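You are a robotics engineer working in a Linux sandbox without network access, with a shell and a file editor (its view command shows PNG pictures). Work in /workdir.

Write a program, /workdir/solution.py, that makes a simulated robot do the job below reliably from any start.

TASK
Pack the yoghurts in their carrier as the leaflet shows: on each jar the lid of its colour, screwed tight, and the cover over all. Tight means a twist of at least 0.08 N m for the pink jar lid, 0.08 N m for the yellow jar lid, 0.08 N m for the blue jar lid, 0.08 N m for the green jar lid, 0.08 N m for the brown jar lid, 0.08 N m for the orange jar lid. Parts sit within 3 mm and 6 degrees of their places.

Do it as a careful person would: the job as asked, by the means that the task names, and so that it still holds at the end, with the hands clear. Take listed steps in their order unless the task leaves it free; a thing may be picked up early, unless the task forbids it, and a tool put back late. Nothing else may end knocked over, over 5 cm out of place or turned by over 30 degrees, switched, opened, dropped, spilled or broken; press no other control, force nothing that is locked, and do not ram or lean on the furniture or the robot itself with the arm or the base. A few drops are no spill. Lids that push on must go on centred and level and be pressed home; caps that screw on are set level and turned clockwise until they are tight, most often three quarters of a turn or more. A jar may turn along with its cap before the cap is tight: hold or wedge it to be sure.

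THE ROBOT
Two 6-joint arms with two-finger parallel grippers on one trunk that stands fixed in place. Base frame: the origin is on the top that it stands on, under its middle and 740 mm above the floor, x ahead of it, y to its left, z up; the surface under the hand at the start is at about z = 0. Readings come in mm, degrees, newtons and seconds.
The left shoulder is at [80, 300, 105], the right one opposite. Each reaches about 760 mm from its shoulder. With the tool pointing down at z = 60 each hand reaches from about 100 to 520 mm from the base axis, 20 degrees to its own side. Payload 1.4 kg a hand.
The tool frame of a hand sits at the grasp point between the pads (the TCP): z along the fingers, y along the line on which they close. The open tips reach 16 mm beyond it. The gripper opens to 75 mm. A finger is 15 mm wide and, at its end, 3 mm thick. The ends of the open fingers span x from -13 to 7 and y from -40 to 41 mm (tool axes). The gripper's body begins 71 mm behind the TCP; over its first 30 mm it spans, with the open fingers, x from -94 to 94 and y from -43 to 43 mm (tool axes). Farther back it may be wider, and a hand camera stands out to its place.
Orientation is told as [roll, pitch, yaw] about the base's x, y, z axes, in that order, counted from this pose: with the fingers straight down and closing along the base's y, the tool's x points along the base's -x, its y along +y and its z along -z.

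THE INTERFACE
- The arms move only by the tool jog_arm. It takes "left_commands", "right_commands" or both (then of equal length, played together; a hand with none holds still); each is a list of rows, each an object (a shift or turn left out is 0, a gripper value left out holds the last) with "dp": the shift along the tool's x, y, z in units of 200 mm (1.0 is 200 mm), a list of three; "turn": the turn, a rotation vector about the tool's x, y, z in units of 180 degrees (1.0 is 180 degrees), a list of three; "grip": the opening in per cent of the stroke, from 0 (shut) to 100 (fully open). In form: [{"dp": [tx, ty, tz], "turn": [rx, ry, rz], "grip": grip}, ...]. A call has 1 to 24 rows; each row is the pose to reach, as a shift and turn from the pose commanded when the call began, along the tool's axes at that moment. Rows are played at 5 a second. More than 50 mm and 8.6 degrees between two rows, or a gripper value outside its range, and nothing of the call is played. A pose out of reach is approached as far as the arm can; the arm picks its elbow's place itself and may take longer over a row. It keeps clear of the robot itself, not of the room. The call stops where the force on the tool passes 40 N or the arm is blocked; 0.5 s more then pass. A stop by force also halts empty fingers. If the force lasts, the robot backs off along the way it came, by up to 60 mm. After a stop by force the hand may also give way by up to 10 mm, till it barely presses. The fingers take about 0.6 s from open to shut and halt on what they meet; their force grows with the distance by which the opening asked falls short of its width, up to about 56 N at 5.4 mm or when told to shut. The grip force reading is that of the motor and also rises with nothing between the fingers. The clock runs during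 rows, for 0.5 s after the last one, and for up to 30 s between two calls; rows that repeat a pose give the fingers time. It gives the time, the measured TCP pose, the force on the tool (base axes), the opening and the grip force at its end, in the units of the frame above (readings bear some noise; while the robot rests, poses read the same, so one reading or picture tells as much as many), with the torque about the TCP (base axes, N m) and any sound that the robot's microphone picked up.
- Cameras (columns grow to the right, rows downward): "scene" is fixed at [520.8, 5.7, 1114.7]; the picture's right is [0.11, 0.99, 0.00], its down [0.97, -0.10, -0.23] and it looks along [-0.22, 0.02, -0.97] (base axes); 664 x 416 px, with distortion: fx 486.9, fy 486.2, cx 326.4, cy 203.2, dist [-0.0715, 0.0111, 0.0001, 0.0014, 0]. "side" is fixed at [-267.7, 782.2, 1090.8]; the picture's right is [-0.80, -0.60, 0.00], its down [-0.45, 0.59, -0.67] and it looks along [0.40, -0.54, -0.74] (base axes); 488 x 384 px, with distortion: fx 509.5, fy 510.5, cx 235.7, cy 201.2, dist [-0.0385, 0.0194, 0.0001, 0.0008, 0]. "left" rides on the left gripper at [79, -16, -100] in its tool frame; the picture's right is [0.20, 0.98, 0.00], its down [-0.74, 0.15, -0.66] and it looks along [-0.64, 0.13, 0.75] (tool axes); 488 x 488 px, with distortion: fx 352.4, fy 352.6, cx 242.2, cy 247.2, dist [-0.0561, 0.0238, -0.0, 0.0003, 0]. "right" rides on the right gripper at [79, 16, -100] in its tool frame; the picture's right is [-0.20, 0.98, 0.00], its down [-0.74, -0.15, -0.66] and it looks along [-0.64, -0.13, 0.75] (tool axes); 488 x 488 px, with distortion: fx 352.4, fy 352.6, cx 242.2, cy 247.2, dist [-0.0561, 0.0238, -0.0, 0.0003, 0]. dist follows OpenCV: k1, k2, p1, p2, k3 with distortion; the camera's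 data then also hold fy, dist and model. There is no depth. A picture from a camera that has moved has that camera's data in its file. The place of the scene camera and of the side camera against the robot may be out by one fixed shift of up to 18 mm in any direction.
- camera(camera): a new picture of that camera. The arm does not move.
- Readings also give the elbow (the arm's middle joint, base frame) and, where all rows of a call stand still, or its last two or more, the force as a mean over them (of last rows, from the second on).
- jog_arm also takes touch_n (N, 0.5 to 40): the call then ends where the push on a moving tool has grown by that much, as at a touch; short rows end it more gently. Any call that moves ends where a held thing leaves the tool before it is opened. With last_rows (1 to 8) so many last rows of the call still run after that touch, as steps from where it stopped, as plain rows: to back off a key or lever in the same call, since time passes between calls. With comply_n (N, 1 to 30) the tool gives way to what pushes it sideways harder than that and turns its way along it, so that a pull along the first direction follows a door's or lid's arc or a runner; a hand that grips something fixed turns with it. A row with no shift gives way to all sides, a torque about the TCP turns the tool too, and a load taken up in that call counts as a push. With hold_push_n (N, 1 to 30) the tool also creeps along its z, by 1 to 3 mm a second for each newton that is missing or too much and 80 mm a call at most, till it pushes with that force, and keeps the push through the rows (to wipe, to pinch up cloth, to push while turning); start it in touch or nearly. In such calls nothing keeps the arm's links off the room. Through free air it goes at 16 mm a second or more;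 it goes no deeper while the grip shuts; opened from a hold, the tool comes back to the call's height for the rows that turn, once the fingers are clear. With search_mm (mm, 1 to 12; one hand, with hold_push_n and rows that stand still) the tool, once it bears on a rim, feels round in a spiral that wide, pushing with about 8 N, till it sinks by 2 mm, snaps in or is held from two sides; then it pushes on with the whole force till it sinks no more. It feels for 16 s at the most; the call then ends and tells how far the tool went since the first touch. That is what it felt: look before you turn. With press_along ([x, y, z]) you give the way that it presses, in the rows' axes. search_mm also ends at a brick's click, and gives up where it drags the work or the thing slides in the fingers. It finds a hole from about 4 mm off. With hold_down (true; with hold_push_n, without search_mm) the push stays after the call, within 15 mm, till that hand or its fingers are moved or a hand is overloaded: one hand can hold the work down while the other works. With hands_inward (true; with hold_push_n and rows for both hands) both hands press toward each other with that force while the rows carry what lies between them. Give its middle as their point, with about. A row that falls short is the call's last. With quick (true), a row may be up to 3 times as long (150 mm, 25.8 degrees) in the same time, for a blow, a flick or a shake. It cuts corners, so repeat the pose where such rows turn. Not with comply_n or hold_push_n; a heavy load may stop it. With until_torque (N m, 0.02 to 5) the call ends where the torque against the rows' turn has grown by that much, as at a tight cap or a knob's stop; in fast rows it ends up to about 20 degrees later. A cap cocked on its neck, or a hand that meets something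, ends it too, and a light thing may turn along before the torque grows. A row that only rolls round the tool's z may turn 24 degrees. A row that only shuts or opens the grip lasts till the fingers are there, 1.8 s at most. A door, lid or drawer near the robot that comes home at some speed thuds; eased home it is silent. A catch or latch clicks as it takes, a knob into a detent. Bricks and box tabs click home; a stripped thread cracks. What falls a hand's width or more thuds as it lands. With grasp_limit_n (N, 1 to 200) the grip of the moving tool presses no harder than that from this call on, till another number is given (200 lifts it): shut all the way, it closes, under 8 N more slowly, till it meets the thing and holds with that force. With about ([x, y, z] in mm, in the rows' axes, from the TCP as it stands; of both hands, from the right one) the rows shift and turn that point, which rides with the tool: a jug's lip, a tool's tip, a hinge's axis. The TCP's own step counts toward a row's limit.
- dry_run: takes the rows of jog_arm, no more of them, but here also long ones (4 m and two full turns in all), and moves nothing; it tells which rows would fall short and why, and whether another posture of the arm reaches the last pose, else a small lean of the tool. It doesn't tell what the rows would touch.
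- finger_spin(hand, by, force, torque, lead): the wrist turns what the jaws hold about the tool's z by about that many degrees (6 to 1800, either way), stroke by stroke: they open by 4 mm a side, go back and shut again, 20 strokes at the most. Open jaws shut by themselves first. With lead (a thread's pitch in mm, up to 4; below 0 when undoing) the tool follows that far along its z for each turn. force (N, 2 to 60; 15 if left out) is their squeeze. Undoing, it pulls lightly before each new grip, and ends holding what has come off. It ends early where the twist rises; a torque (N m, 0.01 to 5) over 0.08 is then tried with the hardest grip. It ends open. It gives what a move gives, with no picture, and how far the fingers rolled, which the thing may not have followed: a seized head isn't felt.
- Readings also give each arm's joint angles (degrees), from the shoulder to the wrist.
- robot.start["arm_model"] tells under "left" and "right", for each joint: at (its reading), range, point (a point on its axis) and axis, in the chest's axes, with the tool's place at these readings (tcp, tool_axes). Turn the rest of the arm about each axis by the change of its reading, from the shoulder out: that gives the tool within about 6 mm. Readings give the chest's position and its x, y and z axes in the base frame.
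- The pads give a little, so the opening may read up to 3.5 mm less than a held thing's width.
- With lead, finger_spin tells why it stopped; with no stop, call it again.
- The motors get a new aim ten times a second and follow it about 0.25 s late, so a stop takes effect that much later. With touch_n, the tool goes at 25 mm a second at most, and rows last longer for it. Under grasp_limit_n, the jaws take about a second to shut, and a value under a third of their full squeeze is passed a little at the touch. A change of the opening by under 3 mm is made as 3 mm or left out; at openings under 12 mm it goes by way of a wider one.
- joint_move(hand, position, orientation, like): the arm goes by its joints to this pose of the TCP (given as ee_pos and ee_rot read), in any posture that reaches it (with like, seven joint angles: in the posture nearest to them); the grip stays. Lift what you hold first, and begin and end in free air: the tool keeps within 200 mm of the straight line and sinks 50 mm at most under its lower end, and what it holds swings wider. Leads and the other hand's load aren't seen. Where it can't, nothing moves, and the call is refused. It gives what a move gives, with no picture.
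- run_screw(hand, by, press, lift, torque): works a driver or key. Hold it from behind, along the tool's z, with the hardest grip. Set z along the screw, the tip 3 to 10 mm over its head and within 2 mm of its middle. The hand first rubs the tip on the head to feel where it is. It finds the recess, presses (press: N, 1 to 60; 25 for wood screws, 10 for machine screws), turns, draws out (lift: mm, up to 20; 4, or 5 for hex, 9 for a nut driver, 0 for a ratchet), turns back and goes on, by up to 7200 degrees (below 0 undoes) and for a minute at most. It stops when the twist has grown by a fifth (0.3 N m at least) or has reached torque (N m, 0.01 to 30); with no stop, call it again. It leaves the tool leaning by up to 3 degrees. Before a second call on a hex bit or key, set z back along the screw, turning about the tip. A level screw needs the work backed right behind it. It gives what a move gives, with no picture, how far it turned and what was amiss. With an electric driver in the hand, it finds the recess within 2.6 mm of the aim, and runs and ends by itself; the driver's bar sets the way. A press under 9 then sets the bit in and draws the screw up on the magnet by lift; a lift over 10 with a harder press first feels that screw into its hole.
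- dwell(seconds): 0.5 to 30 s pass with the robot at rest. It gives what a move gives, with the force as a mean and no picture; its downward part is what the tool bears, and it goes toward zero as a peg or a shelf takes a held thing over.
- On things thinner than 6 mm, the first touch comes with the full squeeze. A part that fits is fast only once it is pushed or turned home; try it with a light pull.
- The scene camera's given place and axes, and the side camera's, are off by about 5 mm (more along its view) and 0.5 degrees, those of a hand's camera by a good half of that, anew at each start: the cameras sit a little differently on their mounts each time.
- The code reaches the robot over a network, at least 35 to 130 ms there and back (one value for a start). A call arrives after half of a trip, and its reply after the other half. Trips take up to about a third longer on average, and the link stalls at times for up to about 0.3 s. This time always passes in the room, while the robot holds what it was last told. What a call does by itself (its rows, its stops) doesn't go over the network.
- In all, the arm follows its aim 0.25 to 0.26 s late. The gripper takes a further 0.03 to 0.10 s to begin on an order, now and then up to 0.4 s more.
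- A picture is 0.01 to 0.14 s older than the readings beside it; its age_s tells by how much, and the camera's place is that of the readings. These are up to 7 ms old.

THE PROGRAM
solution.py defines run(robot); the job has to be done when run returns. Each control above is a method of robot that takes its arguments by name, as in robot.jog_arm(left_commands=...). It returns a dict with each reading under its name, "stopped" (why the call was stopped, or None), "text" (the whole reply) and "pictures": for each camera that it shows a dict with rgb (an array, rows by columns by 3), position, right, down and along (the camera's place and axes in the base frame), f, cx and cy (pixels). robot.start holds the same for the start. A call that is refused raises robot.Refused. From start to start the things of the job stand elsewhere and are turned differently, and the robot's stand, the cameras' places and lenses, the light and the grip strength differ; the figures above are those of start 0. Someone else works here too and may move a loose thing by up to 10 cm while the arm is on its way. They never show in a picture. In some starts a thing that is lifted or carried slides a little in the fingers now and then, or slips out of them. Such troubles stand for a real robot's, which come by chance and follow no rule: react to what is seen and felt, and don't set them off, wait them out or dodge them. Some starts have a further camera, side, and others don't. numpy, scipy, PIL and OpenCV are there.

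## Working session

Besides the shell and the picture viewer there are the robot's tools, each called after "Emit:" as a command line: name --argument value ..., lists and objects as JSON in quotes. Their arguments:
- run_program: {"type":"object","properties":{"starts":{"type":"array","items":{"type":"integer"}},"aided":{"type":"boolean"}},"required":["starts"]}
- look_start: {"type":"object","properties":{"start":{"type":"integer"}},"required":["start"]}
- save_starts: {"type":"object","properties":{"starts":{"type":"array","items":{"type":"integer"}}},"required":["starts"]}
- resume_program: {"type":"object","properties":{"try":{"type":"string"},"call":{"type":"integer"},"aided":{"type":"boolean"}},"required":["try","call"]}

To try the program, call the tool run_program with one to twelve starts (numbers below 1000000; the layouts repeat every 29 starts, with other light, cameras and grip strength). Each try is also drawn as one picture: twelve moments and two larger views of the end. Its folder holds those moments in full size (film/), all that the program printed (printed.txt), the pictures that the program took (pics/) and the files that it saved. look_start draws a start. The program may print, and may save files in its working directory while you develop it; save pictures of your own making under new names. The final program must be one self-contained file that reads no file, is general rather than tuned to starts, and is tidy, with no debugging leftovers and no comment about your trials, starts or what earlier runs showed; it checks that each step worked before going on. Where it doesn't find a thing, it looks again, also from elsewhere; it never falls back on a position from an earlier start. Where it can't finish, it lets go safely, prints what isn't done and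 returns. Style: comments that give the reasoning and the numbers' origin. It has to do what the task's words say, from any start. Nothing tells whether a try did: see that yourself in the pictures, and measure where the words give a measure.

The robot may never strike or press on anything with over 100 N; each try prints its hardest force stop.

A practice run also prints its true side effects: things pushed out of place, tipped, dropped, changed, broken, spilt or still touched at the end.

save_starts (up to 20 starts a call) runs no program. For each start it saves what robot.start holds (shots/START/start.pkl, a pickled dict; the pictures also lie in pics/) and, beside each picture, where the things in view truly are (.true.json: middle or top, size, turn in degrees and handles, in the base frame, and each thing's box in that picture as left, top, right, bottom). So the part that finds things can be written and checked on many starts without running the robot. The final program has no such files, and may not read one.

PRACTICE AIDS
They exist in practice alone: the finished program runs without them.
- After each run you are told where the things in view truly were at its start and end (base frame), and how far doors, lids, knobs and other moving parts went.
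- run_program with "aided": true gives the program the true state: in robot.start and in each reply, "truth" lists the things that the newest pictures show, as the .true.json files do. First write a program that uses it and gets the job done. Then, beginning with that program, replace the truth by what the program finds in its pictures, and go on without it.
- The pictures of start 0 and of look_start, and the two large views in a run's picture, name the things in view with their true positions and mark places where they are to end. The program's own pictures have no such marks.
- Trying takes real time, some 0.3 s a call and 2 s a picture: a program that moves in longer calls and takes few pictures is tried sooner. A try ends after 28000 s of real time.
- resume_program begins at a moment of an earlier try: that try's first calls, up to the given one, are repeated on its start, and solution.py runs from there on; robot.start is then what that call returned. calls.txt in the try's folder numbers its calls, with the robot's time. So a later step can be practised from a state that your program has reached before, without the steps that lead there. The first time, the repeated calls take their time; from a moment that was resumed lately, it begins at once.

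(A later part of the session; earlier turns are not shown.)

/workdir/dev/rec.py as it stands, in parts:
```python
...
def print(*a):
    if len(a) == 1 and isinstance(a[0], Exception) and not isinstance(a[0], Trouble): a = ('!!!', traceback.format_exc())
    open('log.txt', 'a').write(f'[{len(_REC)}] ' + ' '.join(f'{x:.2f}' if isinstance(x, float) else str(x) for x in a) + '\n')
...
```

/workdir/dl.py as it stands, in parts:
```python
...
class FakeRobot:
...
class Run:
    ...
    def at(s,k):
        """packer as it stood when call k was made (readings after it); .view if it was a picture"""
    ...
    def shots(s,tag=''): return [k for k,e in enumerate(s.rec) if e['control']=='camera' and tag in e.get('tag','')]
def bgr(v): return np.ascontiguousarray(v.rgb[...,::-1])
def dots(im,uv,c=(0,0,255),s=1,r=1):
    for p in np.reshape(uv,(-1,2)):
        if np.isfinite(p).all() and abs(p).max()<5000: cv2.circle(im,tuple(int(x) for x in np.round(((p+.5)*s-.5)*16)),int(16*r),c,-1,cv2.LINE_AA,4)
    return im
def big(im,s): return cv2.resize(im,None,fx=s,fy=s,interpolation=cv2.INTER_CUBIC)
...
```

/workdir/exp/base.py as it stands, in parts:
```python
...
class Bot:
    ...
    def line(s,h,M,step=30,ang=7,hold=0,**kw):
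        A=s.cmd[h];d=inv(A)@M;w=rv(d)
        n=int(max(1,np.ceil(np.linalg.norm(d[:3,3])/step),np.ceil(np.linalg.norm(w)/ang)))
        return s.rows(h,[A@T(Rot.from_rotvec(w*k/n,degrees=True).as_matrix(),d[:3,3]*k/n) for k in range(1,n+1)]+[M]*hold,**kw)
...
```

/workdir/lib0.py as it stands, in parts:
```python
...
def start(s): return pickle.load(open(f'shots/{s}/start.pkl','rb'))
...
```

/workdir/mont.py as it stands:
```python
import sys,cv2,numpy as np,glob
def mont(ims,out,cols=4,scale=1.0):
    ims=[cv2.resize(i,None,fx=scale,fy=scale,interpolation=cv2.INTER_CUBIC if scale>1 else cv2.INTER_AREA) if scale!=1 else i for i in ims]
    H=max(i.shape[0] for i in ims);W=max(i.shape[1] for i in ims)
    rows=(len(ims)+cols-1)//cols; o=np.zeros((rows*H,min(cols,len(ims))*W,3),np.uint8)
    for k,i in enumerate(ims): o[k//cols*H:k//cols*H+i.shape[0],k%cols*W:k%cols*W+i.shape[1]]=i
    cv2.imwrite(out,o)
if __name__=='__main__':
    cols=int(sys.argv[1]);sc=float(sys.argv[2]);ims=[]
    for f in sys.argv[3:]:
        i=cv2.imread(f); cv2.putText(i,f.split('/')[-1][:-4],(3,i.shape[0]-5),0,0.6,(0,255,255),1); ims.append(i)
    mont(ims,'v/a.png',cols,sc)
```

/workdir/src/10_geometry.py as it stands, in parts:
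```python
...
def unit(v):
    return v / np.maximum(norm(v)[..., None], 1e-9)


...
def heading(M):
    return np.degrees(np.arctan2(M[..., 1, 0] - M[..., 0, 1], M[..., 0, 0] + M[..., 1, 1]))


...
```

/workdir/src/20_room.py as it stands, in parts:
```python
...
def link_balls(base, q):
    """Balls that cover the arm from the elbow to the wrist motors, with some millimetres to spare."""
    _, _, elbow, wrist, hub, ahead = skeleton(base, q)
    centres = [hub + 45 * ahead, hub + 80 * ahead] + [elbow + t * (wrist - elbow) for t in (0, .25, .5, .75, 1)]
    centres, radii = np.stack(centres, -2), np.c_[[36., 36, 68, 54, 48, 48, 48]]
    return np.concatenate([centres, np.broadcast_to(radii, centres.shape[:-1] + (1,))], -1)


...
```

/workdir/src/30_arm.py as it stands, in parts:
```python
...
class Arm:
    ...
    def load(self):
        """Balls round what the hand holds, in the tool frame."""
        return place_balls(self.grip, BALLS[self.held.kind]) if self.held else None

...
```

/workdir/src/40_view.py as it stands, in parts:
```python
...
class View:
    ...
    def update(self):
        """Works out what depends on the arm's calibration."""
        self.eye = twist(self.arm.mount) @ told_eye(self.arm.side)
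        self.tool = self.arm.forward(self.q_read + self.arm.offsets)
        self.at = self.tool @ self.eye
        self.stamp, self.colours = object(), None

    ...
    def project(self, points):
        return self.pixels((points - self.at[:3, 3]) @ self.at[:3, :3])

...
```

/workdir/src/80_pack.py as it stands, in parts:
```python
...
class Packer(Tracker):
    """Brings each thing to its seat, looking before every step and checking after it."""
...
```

```bash
cd /workdir && cat > b26.py <<'E'
from dl import *
import json
for d in sorted(glob.glob('runs/01[3-9]_*')):
    if not os.path.exists(d+'/rec.pkl'): continue
    rec=[]
    with open(d+'/rec.pkl','rb') as h:
        try:
            while len(rec)<160:
                e=pickle.load(h); rec+=e if isinstance(e,list) else [e]
        except EOFError: pass
    st=rec[-1].get('state')
    if not st or st['room'][0] is None: continue
    b,w,l=st['room']
    T=[t for t in rec[0]['reply'].get('truth') or [] if 'board' in t['name']]
    print(d[5:],'board',b[:2,3].round(),round(heading(b),1),'true',T and (T[0]['centre'],T[0]['yaw']),'wall',w[:2,3].round(),round(heading(w),1),'dy',round(w[1,3]-b[1,3]),'leaf',[(x[0,3].round(),round(heading(x),1)) for x in l])
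E
python3 b26.py
```

```text
013_start0 board [368.  27.] 0.5 true ([372.0, 26.0, 6.0], -90.0) wall [ 368. -433.] 0.0 dy -460 leaf [(np.float64(600.0), np.float64(-1.0)), (np.float64(582.0), np.float64(0.0))]
013_start12 board [368.  25.] 0.0 true ([372.0, 26.0, 6.0], -90.0) wall [ 368. -439.] 2.0 dy -464 leaf [(np.float64(602.0), np.float64(1.0)), (np.float64(596.0), np.float64(1.0))]
013_start6 board [354.  35.] 3.5 true ([357.0, 38.0, 6.0], -86.0) wall [ 354. -435.] 1.0 dy -470 leaf [(np.float64(602.0), np.float64(0.0)), (np.float64(572.0), np.float64(0.0))]
015_start1 board [367.  28.] 0.0 true ([372.0, 26.0, 6.0], -90.0) wall [ 367. -434.] 1.0 dy -462 leaf [(np.float64(599.0), np.float64(1.0)), (np.float64(611.0), np.float64(0.0))]
015_start10 board [370.  59.] -0.5 true ([372.0, 57.0, 6.0], -90.0) wall [ 370. -433.] 3.0 dy -492 leaf [(np.float64(604.0), np.float64(-1.0)), (np.float64(604.0), np.float64(-1.0))]
015_start11 board [370.  23.] 0.0 true ([372.0, 26.0, 6.0], -90.0) wall [ 370. -437.] 0.0 dy -460 leaf [(np.float64(604.0), np.float64(-1.0)), (np.float64(602.0), np.float64(0.0))]
015_start13 board [370.  23.] 0.0 true ([372.0, 26.0, 6.0], -90.0) wall [ 370. -435.] 1.0 dy -458 leaf [(np.float64(604.0), np.float64(-1.0)), (np.float64(610.0), np.float64(1.0))]
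015_start14 board [373.  50.] -1.5 true ([377.0, 50.0, 6.0], -91.0) wall [ 373. -432.] 0.0 dy -482 leaf [(np.float64(601.0), np.float64(0.0)), (np.float64(597.0), np.float64(1.0))]
015_start2 board [368.  25.] 0.0 true ([372.0, 26.0, 6.0], -90.0) wall [ 368. -433.] 0.0 dy -458 leaf [(np.float64(602.0), np.float64(0.0)), (np.float64(606.0), np.float64(0.0))]
015_start4 board [357.  40.] 0.0 true ([362.0, 42.0, 6.0], -90.0) wall [ 357. -436.] 1.0 dy -476 leaf [(np.float64(603.0), np.float64(0.0)), (np.float64(599.0), np.float64(0.0))]
015_start7 board [388.  42.] 2.5 true ([347.0, 48.0, 6.0], -91.0) wall [ 388. -436.] 1.0 dy -478 leaf [(np.float64(610.0), np.float64(-1.0)), (np.float64(592.0), np.float64(-1.0))]
015_start8 board [368.  23.] 0.0 true ([372.0, 26.0, 6.0], -90.0) wall [ 368. -437.] 1.0 dy -460 leaf [(np.float64(606.0), np.float64(0.0)), (np.float64(614.0), np.float64(2.0))]
015_start9 board [389.  44.] -3.0 true ([392.0, 45.0, 6.0], -93.0) wall [ 389. -434.] 1.0 dy -478 leaf [(np.float64(599.0), np.float64(-1.0)), (np.float64(601.0), np.float64(0.0))]
016_start11 board [368.  25.] 0.0 true ([372.0, 26.0, 6.0], -90.0) wall [ 368. -449.] 0.0 dy -474 leaf [(np.float64(602.0), np.float64(-1.0)), (np.float64(602.0), np.float64(0.0))]
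016_start14 board [376.  49.] -1.5 true ([377.0, 50.0, 6.0], -91.0) wall [ 377. -447.] 1.0 dy -496 leaf [(np.float64(604.0), np.float64(-1.0)), (np.float64(602.0), np.float64(1.0))]
016_start15 board [370.  30.] 0.0 true ([374.0, 28.0, 6.0], -90.0) wall [ 370. -448.] 0.0 dy -478 leaf [(np.float64(604.0), np.float64(0.0)), (np.float64(594.0), np.float64(-3.0))]
016_start19 board [358.  22.] -1.5 true ([362.0, 24.0, 6.0], -91.0) wall [ 358. -446.] 1.0 dy -468 leaf [(np.float64(600.0), np.float64(-1.0)), (np.float64(592.0), np.float64(0.0))]
016_start2 board [370.  25.] 0.0 true ([372.0, 26.0, 6.0], -90.0) wall [ 370. -447.] 1.0 dy -472 leaf [(np.float64(604.0), np.float64(0.0)), (np.float64(604.0), np.float64(1.0))]
016_start25 board [377.  36.] -1.5 true ([374.0, 35.0, 6.0], -91.0) wall [ 377. -446.] -1.0 dy -482 leaf [(np.float64(605.0), np.float64(-1.0)), (np.float64(603.0), np.float64(1.0))]
016_start28 board [375.  38.] 0.0 true ([380.0, 38.0, 6.0], -90.0) wall [ 375. -448.] 0.0 dy -486 leaf [(np.float64(601.0), np.float64(0.0)), (np.float64(617.0), np.float64(1.0))]
016_start4 board [357.  45.] -0.5 true ([362.0, 42.0, 6.0], -90.0) wall [ 358. -451.] 2.0 dy -496 leaf [(np.float64(601.0), np.float64(0.0)), (np.float64(601.0), np.float64(0.0))]
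019_start11 board [369.  22.] 0.5 true ([372.0, 26.0, 6.0], -90.0) wall [ 369. -454.] 1.0 dy -476 leaf [(np.float64(605.0), np.float64(-1.0)), (np.float64(601.0), np.float64(1.0))]
019_start17 board [373.  23.] 0.0 true ([372.0, 26.0, 6.0], -90.0) wall [ 373. -451.] 1.0 dy -474 leaf [(np.float64(607.0), np.float64(-1.0)), (np.float64(609.0), np.float64(0.0))]
019_start2 board [369.  28.] -0.5 true ([372.0, 26.0, 6.0], -90.0) wall [ 369. -448.] 0.0 dy -476 leaf [(np.float64(601.0), np.float64(-1.0)), (np.float64(605.0), np.float64(1.0))]
019_start23 board [315. -30.] 0.0 true [] wall [ 315. -504.] 2.0 dy -474 leaf [(np.float64(549.0), np.float64(0.0)), (np.float64(549.0), np.float64(0.0))]
019_start27 board [376.  52.] -0.5 true ([381.0, 48.0, 6.0], -90.0) wall [ 376. -444.] -1.0 dy -496 leaf [(np.float64(602.0), np.float64(0.0)), (np.float64(602.0), np.float64(0.0))]
019_start28 board [375.  38.] 0.0 true ([380.0, 38.0, 6.0], -90.0) wall [ 375. -450.] 2.0 dy -488 leaf [(np.float64(603.0), np.float64(1.0)), (np.float64(619.0), np.float64(0.0))]
019_start3 board [373.  31.] -2.5 true ([378.0, 29.0, 6.0], -92.0) wall [ 373. -445.] 0.0 dy -476 leaf [(np.float64(601.0), np.float64(0.0)), (np.float64(601.0), np.float64(0.0))]
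019_start5 board [369.  24.] 0.5 true ([372.0, 26.0, 6.0], -90.0) wall [ 369. -450.] 1.0 dy -474 leaf [(np.float64(605.0), np.float64(-1.0)), (np.float64(605.0), np.float64(1.0))]
```

View /workdir/runs/019_start23/film.png

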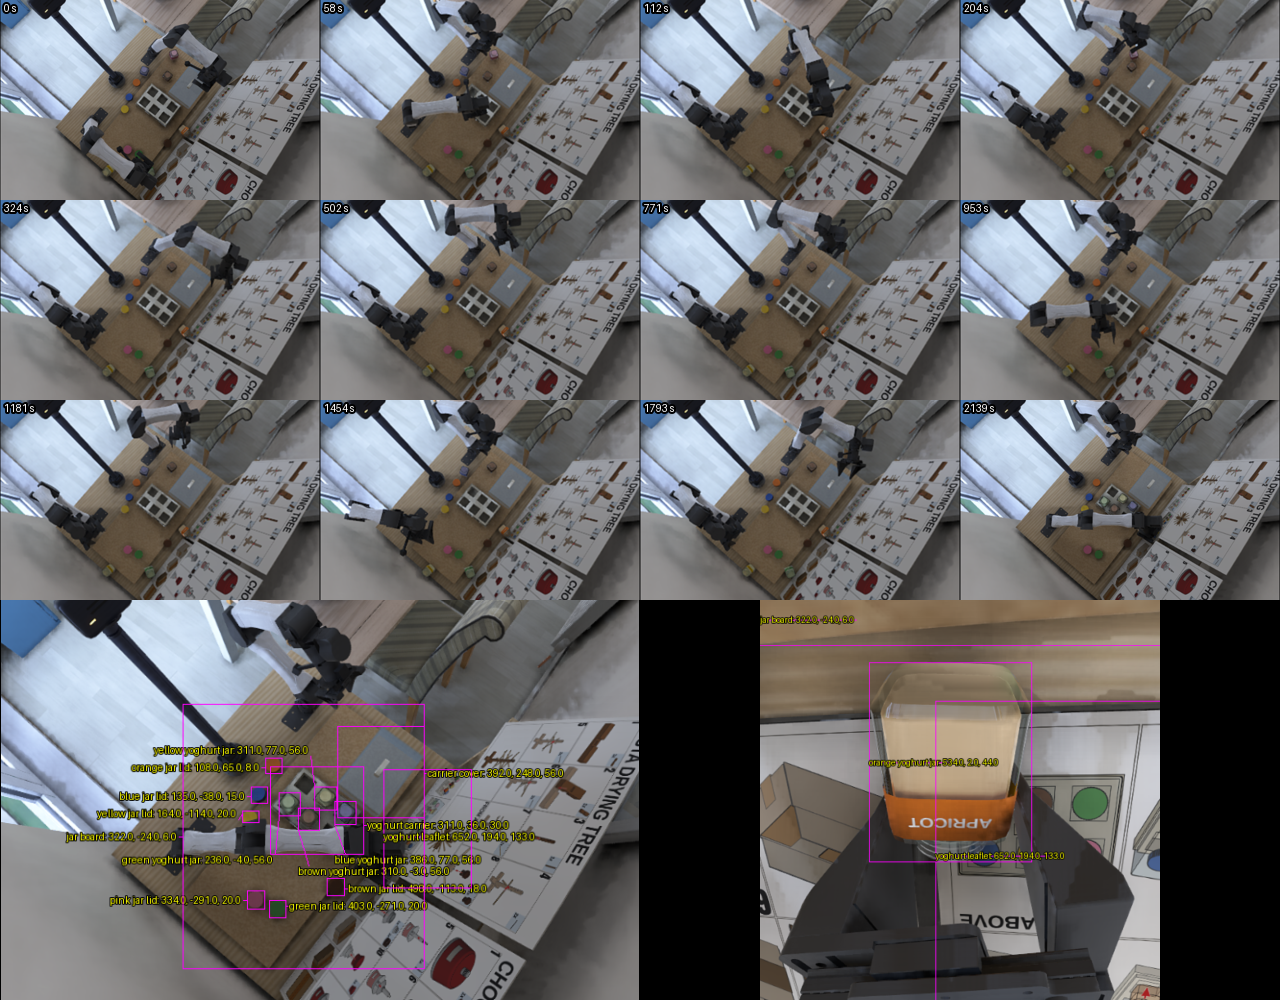

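```bash
cd /workdir && cat > b27.py <<'E'
from dl import *
import json
def proj(c,P):
    R=np.array([c['right'],c['down'],c['along']]); L=(P-np.array(c['position']))@R.T
    uv,_=cv2.projectPoints(L.reshape(-1,1,3).astype(float),np.zeros(3),np.zeros(3),np.array([[c['f'],0,c['cx']],[0,c.get('fy',c['f']),c['cy']],[0,0,1.]]),np.array(c.get('dist',[0]*5),float))
    return uv.reshape(-1,2),L[:,2]
ims=[]
for s in (28,23,0,11):
    st=pickle.load(open(f'shots/{s}/start.pkl','rb'))
    p=Packer(FakeRobot(st))
    for cam in ('scene','side'):
        if cam not in st['pictures']: continue
        c=st['pictures'][cam]; S=2; im=big(np.ascontiguousarray(c['rgb'][...,::-1]),S)
        for a in p.arms:
            B=link_balls(a.base,a.q); uv,z=proj(c,B[:,:3])
            for (u,v),r,d in zip(uv,B[:,3],z): cv2.circle(im,(int(u*S),int(v*S)),int(S*r*c['f']/d),(0,0,255),1)
        ims.append(im); print(s,cam,c['position'],im.shape)
for i,im in enumerate(ims): cv2.imwrite(f'v/a{i}.png',im)
E
python3 b27.py
```

```text
28 scene [  34.5  335.1 1425.6] (832, 1328, 3)
28 side [-361.4  811.2 1004.4] (768, 976, 3)
23 scene [ 414.9  -96.6 1138.2] (832, 1328, 3)
23 side [-362.8  505.1 1230.8] (768, 976, 3)
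0 scene [ 520.8    5.7 1114.7] (832, 1328, 3)
0 side [-267.7  782.2 1090.8] (768, 976, 3)
11 scene [  42.2 -149.1 1135.9] (832, 1328, 3)
11 side [-174.4  859.3 1105.4] (768, 976, 3)
```

```bash
cd /workdir && python3 - <<'E'
import cv2,numpy as np
a=[cv2.imread(f'v/a{i}.png') for i in (1,5,3,7)]
cv2.imwrite('m221.png',np.vstack([np.hstack(a[:2]),np.hstack(a[2:])]))
E
```

```text
(no output)
```

View /workdir/m221.png

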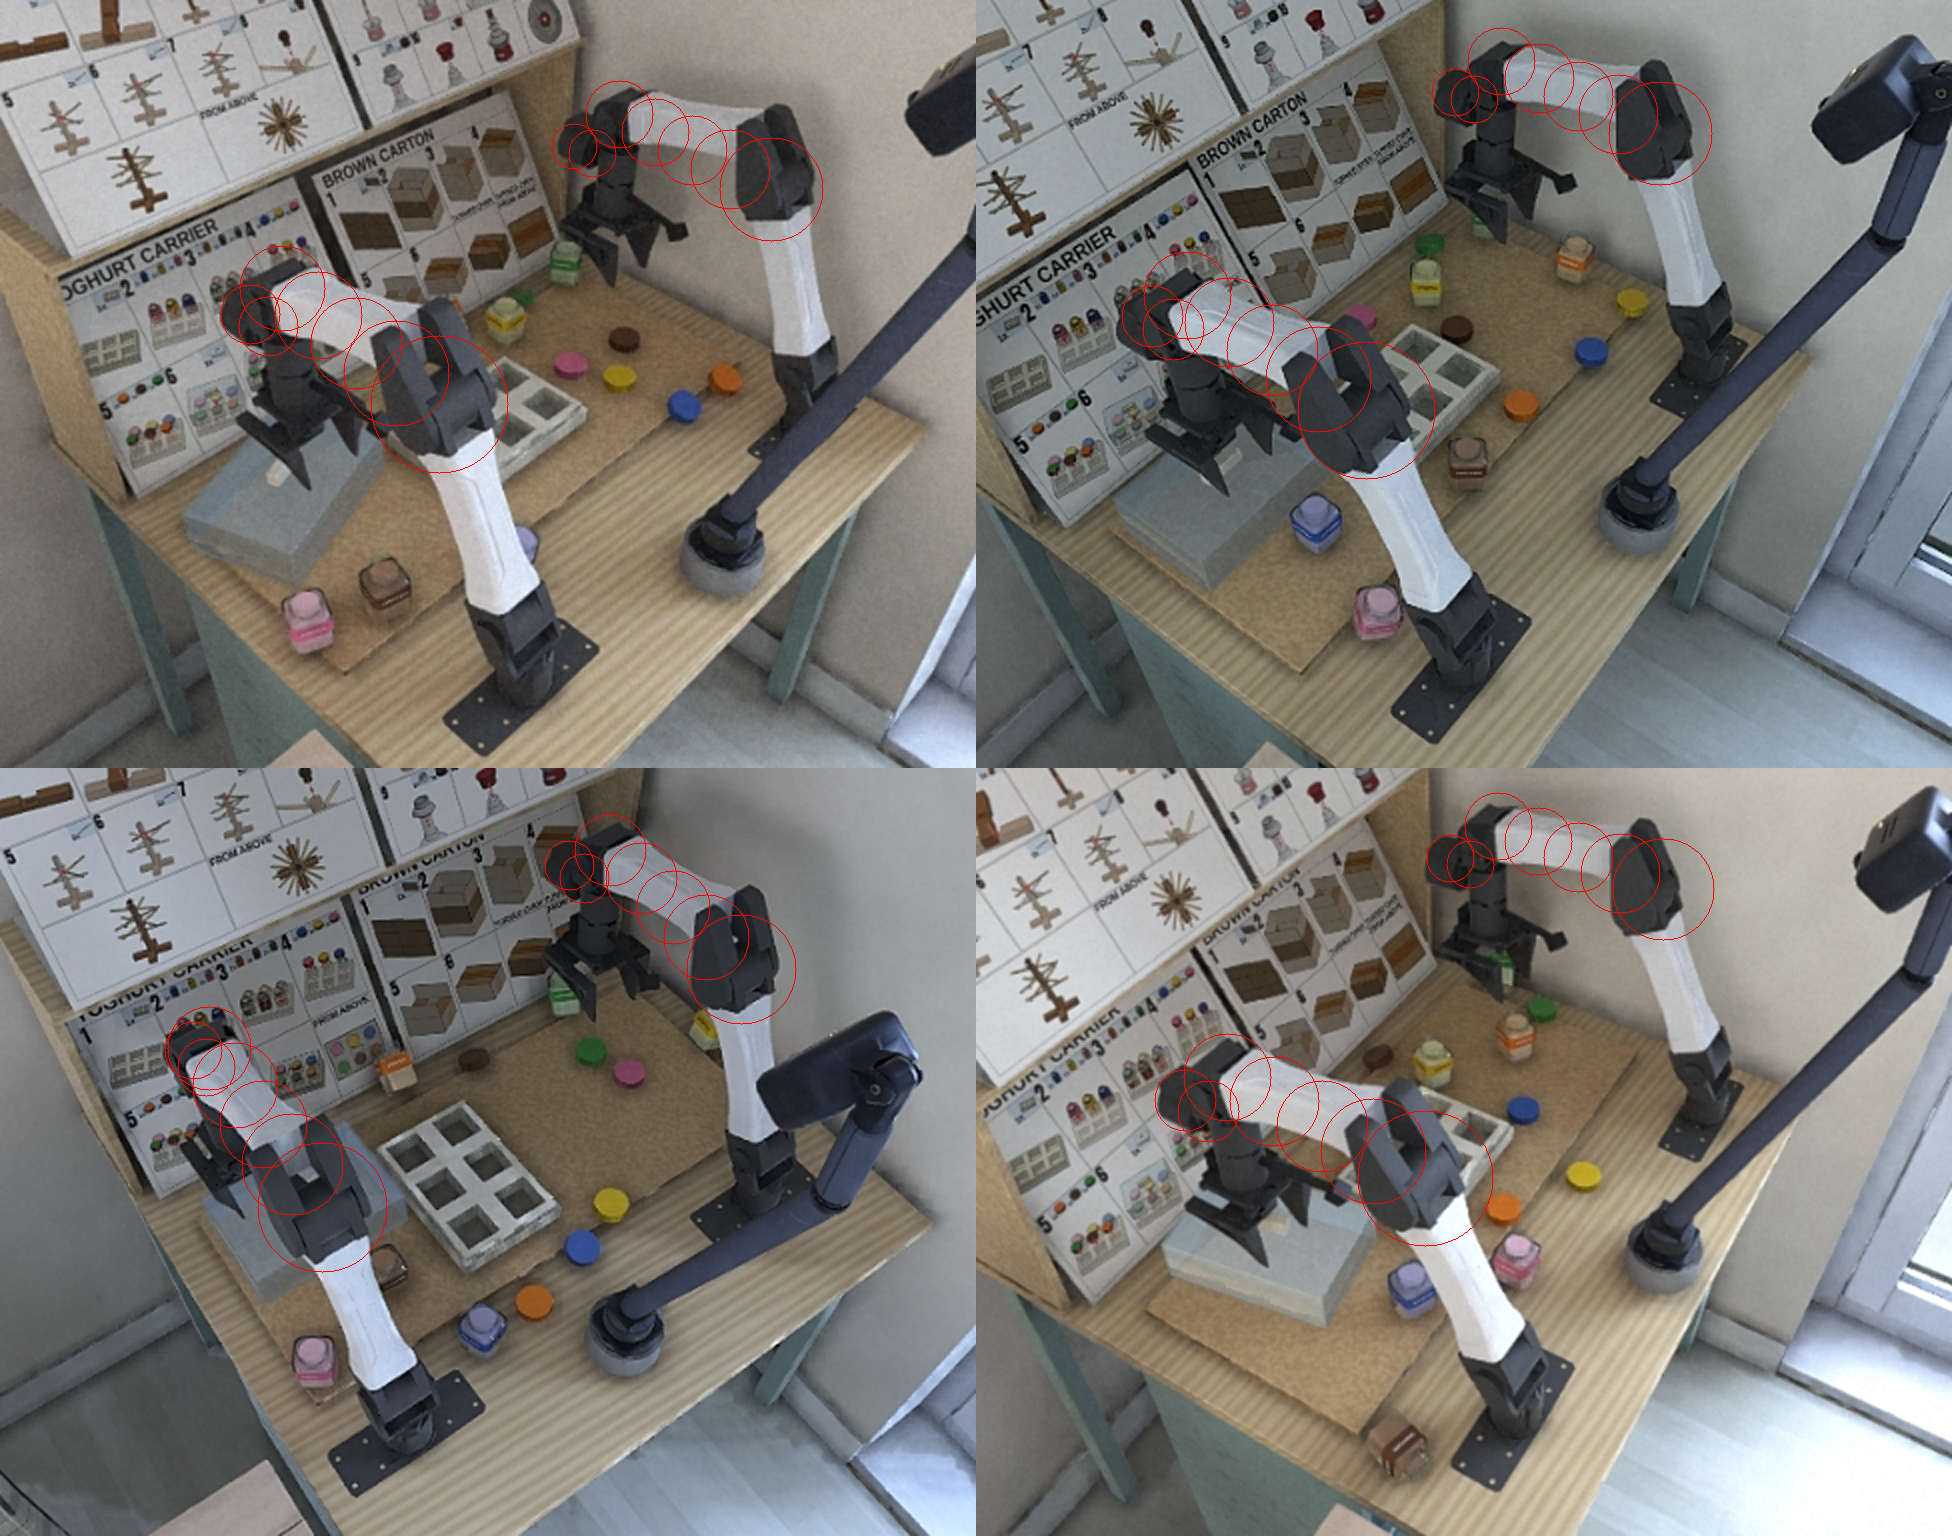

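```bash
cd /workdir && python3 - <<'E'
import cv2,numpy as np,pickle
ims=[]
for s,cam,(x0,y0,x1,y1) in ((28,'side',(0,80,120,270)),(23,'side',(0,60,120,250)),(11,'side',(0,80,120,270)),(28,'side',(220,0,340,190))):
    st=pickle.load(open(f'shots/{s}/start.pkl','rb')); c=st['pictures'][cam]
    im=np.ascontiguousarray(c['rgb'][y0:y1,x0:x1,::-1]); S=4
    im=cv2.resize(im,None,fx=S,fy=S,interpolation=cv2.INTER_CUBIC)
    for x in range(x0,x1,20): cv2.putText(im,str(x),((x-x0)*S,10),0,.35,(0,0,255)); cv2.line(im,((x-x0)*S,0),((x-x0)*S,5),(0,0,255))
    for y in range(y0,y1,20): cv2.putText(im,str(y),(8,(y-y0)*S+4),0,.35,(0,0,255)); cv2.line(im,(0,(y-y0)*S),(5,(y-y0)*S),(0,0,255))
    ims.append(im)
cv2.imwrite('m222.png',np.hstack(ims))
E
```

```text
(no output)
```

View /workdir/m222.png

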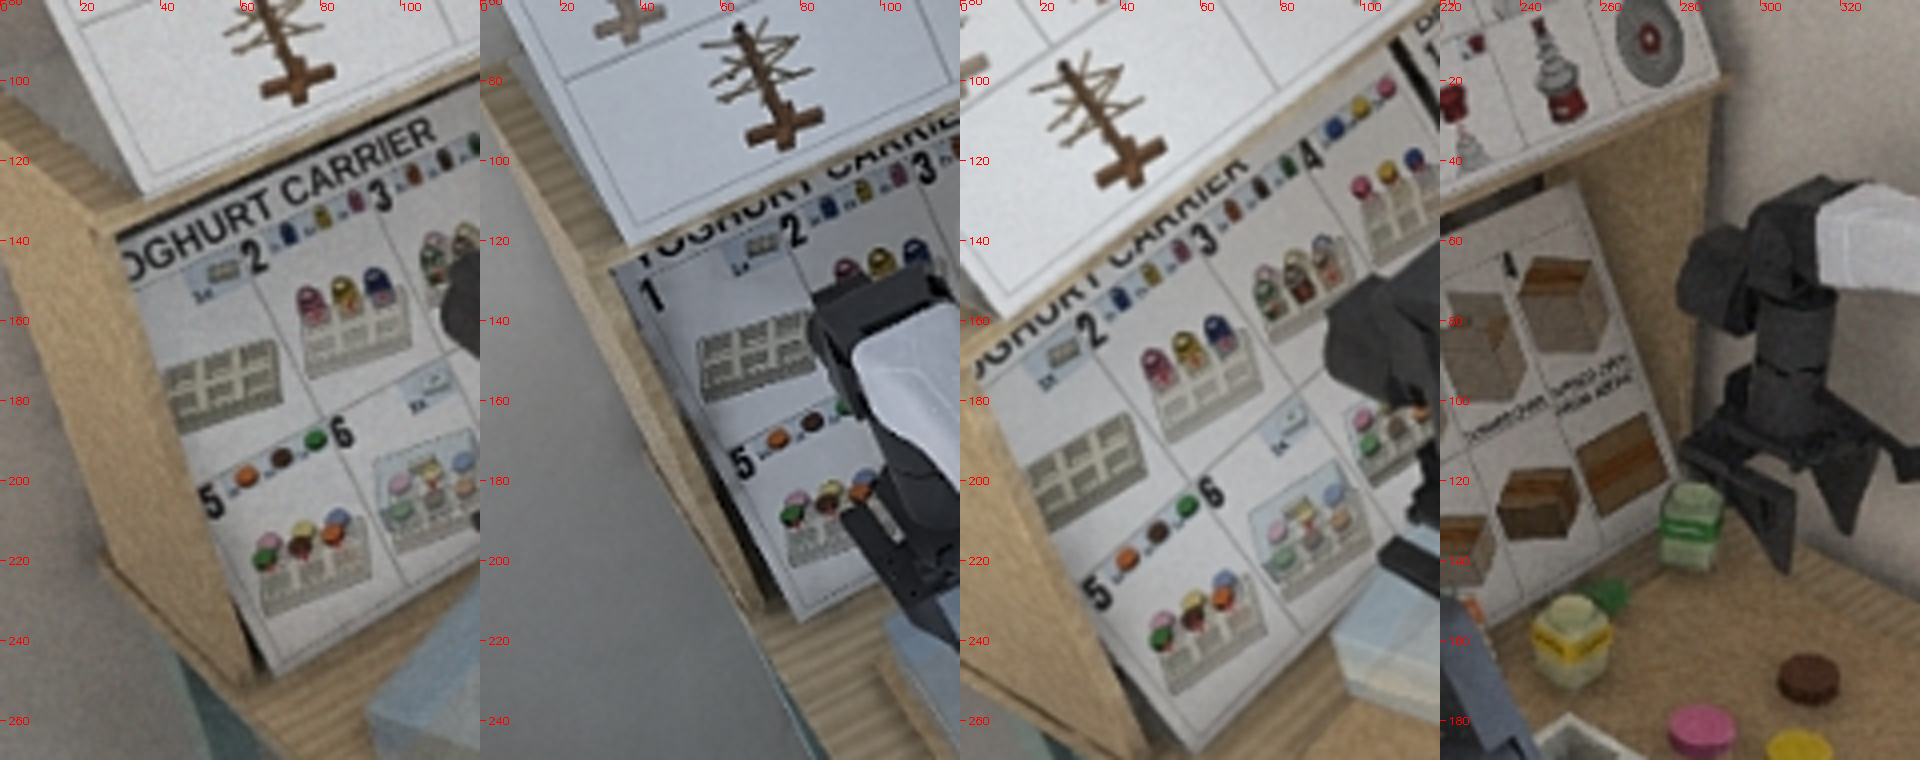

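```bash
cd /workdir && cat > b28.py <<'E'
from dl import *
def ray(s,cam,u,v):
    c=pickle.load(open(f'shots/{s}/start.pkl','rb'))['pictures'][cam]
    x=cv2.undistortPoints(np.array([[[u,v]]],float),np.array([[c['f'],0,c['cx']],[0,c.get('fy',c['f']),c['cy']],[0,0,1.]]),np.array(c['dist'],float))[0,0]
    return np.array(c['position']),unit(x[0]*np.array(c['right'])+x[1]*np.array(c['down'])+np.array(c['along']))
def atz(r,z): return r[0]+r[1]*(z-r[0][2])/r[1][2]
def over(r,p):
    t=((p-r[0])[:2]@r[1][:2])/(r[1][:2]@r[1][:2]); return r[0]+t*r[1]
for s,foot,leaf,top in ((28,(62,250),(68.5,249),(27,135)),(23,(70,212),(80,215),(31,126)),(11,(46,268),(59,268),(2,174))):
    f=atz(ray(s,'side',*foot),0); print(s,'panel foot',f,'leaflet corner',atz(ray(s,'side',*leaf),0),'top',over(ray(s,'side',*top),f))
print(ray(28,'side',291,21), atz(ray(28,'side',291,21),335), atz(ray(28,'side',283,112),40))
E
python3 b28.py; python3 - <<'E'
import json
for s in (0,28,23,11,10):
    d=json.load(open(f'/workdir/shots/{s}/pics/000_scene.true.json'))
    d=d if isinstance(d,list) else d['things']
    print(s,[{k:v for k,v in t.items() if k in('name','centre','size','yaw','top')} for t in d if 'jar ' not in t['name']+' ' or 'board' in t['name']])
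E
```

```text
28 panel foot [642.68 469.24  -0.  ] leaflet corner [633.43 454.7   -0.  ] top [641.45 465.66 369.49]
23 panel foot [584.08 422.56   0.  ] leaflet corner [557.62 403.25   0.  ] top [583.74 418.86 358.51]
11 panel foot [641.35 473.49   0.  ] leaflet corner [612.21 455.55   0.  ] top [640.22 471.12 345.59]
(array([-361.4,  811.2, 1004.4]), array([ 0.58, -0.73, -0.37])) [ 697.84 -515.48  335.  ] [ 641.6  -436.26   40.  ]
0 [{'name': 'yoghurt carrier', 'centre': [362.0, 26.0, 30.0], 'size': [236.0, 164.0, 36.0], 'yaw': -90.0}, {'name': 'carrier cover', 'centre': [442.0, 298.0, 56.0], 'size': [232.0, 160.0, 88.0], 'yaw': -90.0}, {'name': 'yoghurt leaflet', 'centre': [682.0, 246.0, 133.0], 'size': [420.0, 193.0, 265.0], 'yaw': -90.0}, {'name': 'jar board', 'centre': [372.0, 26.0, 6.0], 'size': [800.0, 340.0, 12.0], 'yaw': -90.0}]
28 [{'name': 'yoghurt carrier', 'centre': [370.0, 38.0, 30.0], 'size': [236.0, 164.0, 36.0], 'yaw': -90.0}, {'name': 'carrier cover', 'centre': [457.0, 323.0, 56.0], 'size': [232.0, 160.0, 88.0], 'yaw': 111.0}, {'name': 'jar board', 'centre': [380.0, 38.0, 6.0], 'size': [800.0, 340.0, 12.0], 'yaw': -90.0}, {'name': 'carton leaflet', 'centre': [701.0, -192.0, 133.0], 'size': [420.0, 193.0, 265.0], 'yaw': -90.0}]
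23 [{'name': 'yoghurt carrier', 'centre': [311.0, 36.0, 30.0], 'size': [236.0, 164.0, 36.0], 'yaw': 0.0}, {'name': 'carrier cover', 'centre': [392.0, 248.0, 56.0], 'size': [232.0, 160.0, 88.0], 'yaw': -90.0}, {'name': 'carton leaflet', 'centre': [651.0, -242.0, 133.0], 'size': [420.0, 193.0, 265.0], 'yaw': -90.0}, {'name': 'yoghurt leaflet', 'centre': [651.0, 194.0, 133.0], 'size': [420.0, 193.0, 265.0], 'yaw': -90.0}]
11 [{'name': 'yoghurt carrier', 'centre': [362.0, 26.0, 30.0], 'size': [236.0, 164.0, 36.0], 'yaw': -90.0}, {'name': 'carrier cover', 'centre': [447.0, 269.0, 56.0], 'size': [232.0, 160.0, 88.0], 'yaw': 10.0}, {'name': 'jar board', 'centre': [372.0, 26.0, 6.0], 'size': [800.0, 340.0, 12.0], 'yaw': -90.0}, {'name': 'yoghurt leaflet', 'centre': [701.0, 244.0, 133.0], 'size': [420.0, 193.0, 265.0], 'yaw': -90.0}]
10 [{'name': 'yoghurt carrier', 'centre': [362.0, 57.0, 30.0], 'size': [236.0, 164.0, 36.0], 'yaw': -90.0}, {'name': 'carrier cover', 'centre': [421.0, 375.0, 56.0], 'size': [232.0, 160.0, 88.0], 'yaw': -89.0}, {'name': 'jar board', 'centre': [372.0, 57.0, 6.0], 'size': [800.0, 340.0, 12.0], 'yaw': -90.0}, {'name': 'yoghurt leaflet', 'centre': [701.0, 244.0, 133.0], 'size': [420.0, 193.0, 265.0], 'yaw': -90.0}]
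```

```bash
cd /workdir && cat > b29.py <<'E'
from dl import *
ims=[]
for name in ('019_start23','019_start28','019_start11'):
    r=Run(name); p=r.at(len(r.rec)-1)
    foot=np.median([l[0,3] for l in p.room.leaflets]) if name!='019_start28' else 603; wy=p.room.wall[1,3]
    L=[]
    ys=np.arange(wy+30,wy+925,6.)
    for x,z in ((foot+35,358),(foot+35,338)): L.append(np.c_[np.full(len(ys),x),ys,np.full(len(ys),z)])
    zs=np.arange(0,340,6.)
    for y in (wy+28,wy+46,wy+903,wy+921): L.append(np.c_[np.full(len(zs),foot+35),np.full(len(zs),y),zs])
    sc=[]
    for k in r.shots():
        e=r.rec[k]
        c=list(e['pics'].values())[0]; R=np.array([c['right'],c['down'],c['along']])
        def n(P):
            q=(P-c['position'])@R.T; return ((q[:,2]>0)&(abs(q[:,0])<.6*q[:,2])&(abs(q[:,1])<.6*q[:,2])).mean()
        sc.append((n(L[0]),n(L[2]),n(L[4]),k))
    sc=np.array(sc)
    for j in range(3):
        k=int(sc[np.argmax(sc[:,j]),3]); pp=r.at(k); v=pp.view
        if k<60:
            for a,b in zip(pp.arms,p.arms): a.offsets,a.mount,a.base=b.offsets,b.mount,b.base
            v.update()
        im=big(bgr(v),1.3)
        for P in L: dots(im,v.project(P),(0,0,255),1.3,.8)
        cv2.putText(im,f'{name} {k}',(3,18),0,.6,(0,255,255),2); ims.append(im); print(name,k,sc[:,j].max())
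mont(ims,'m223.png',3)
E
python3 b29.py
```

```text
019_start23 1185 0.6866666666666666
019_start23 17 1.0
019_start23 24 1.0
019_start28 281 0.7133333333333334
019_start28 17 1.0
019_start28 24 1.0
019_start11 231 0.7466666666666667
019_start11 11 1.0
019_start11 24 1.0
```

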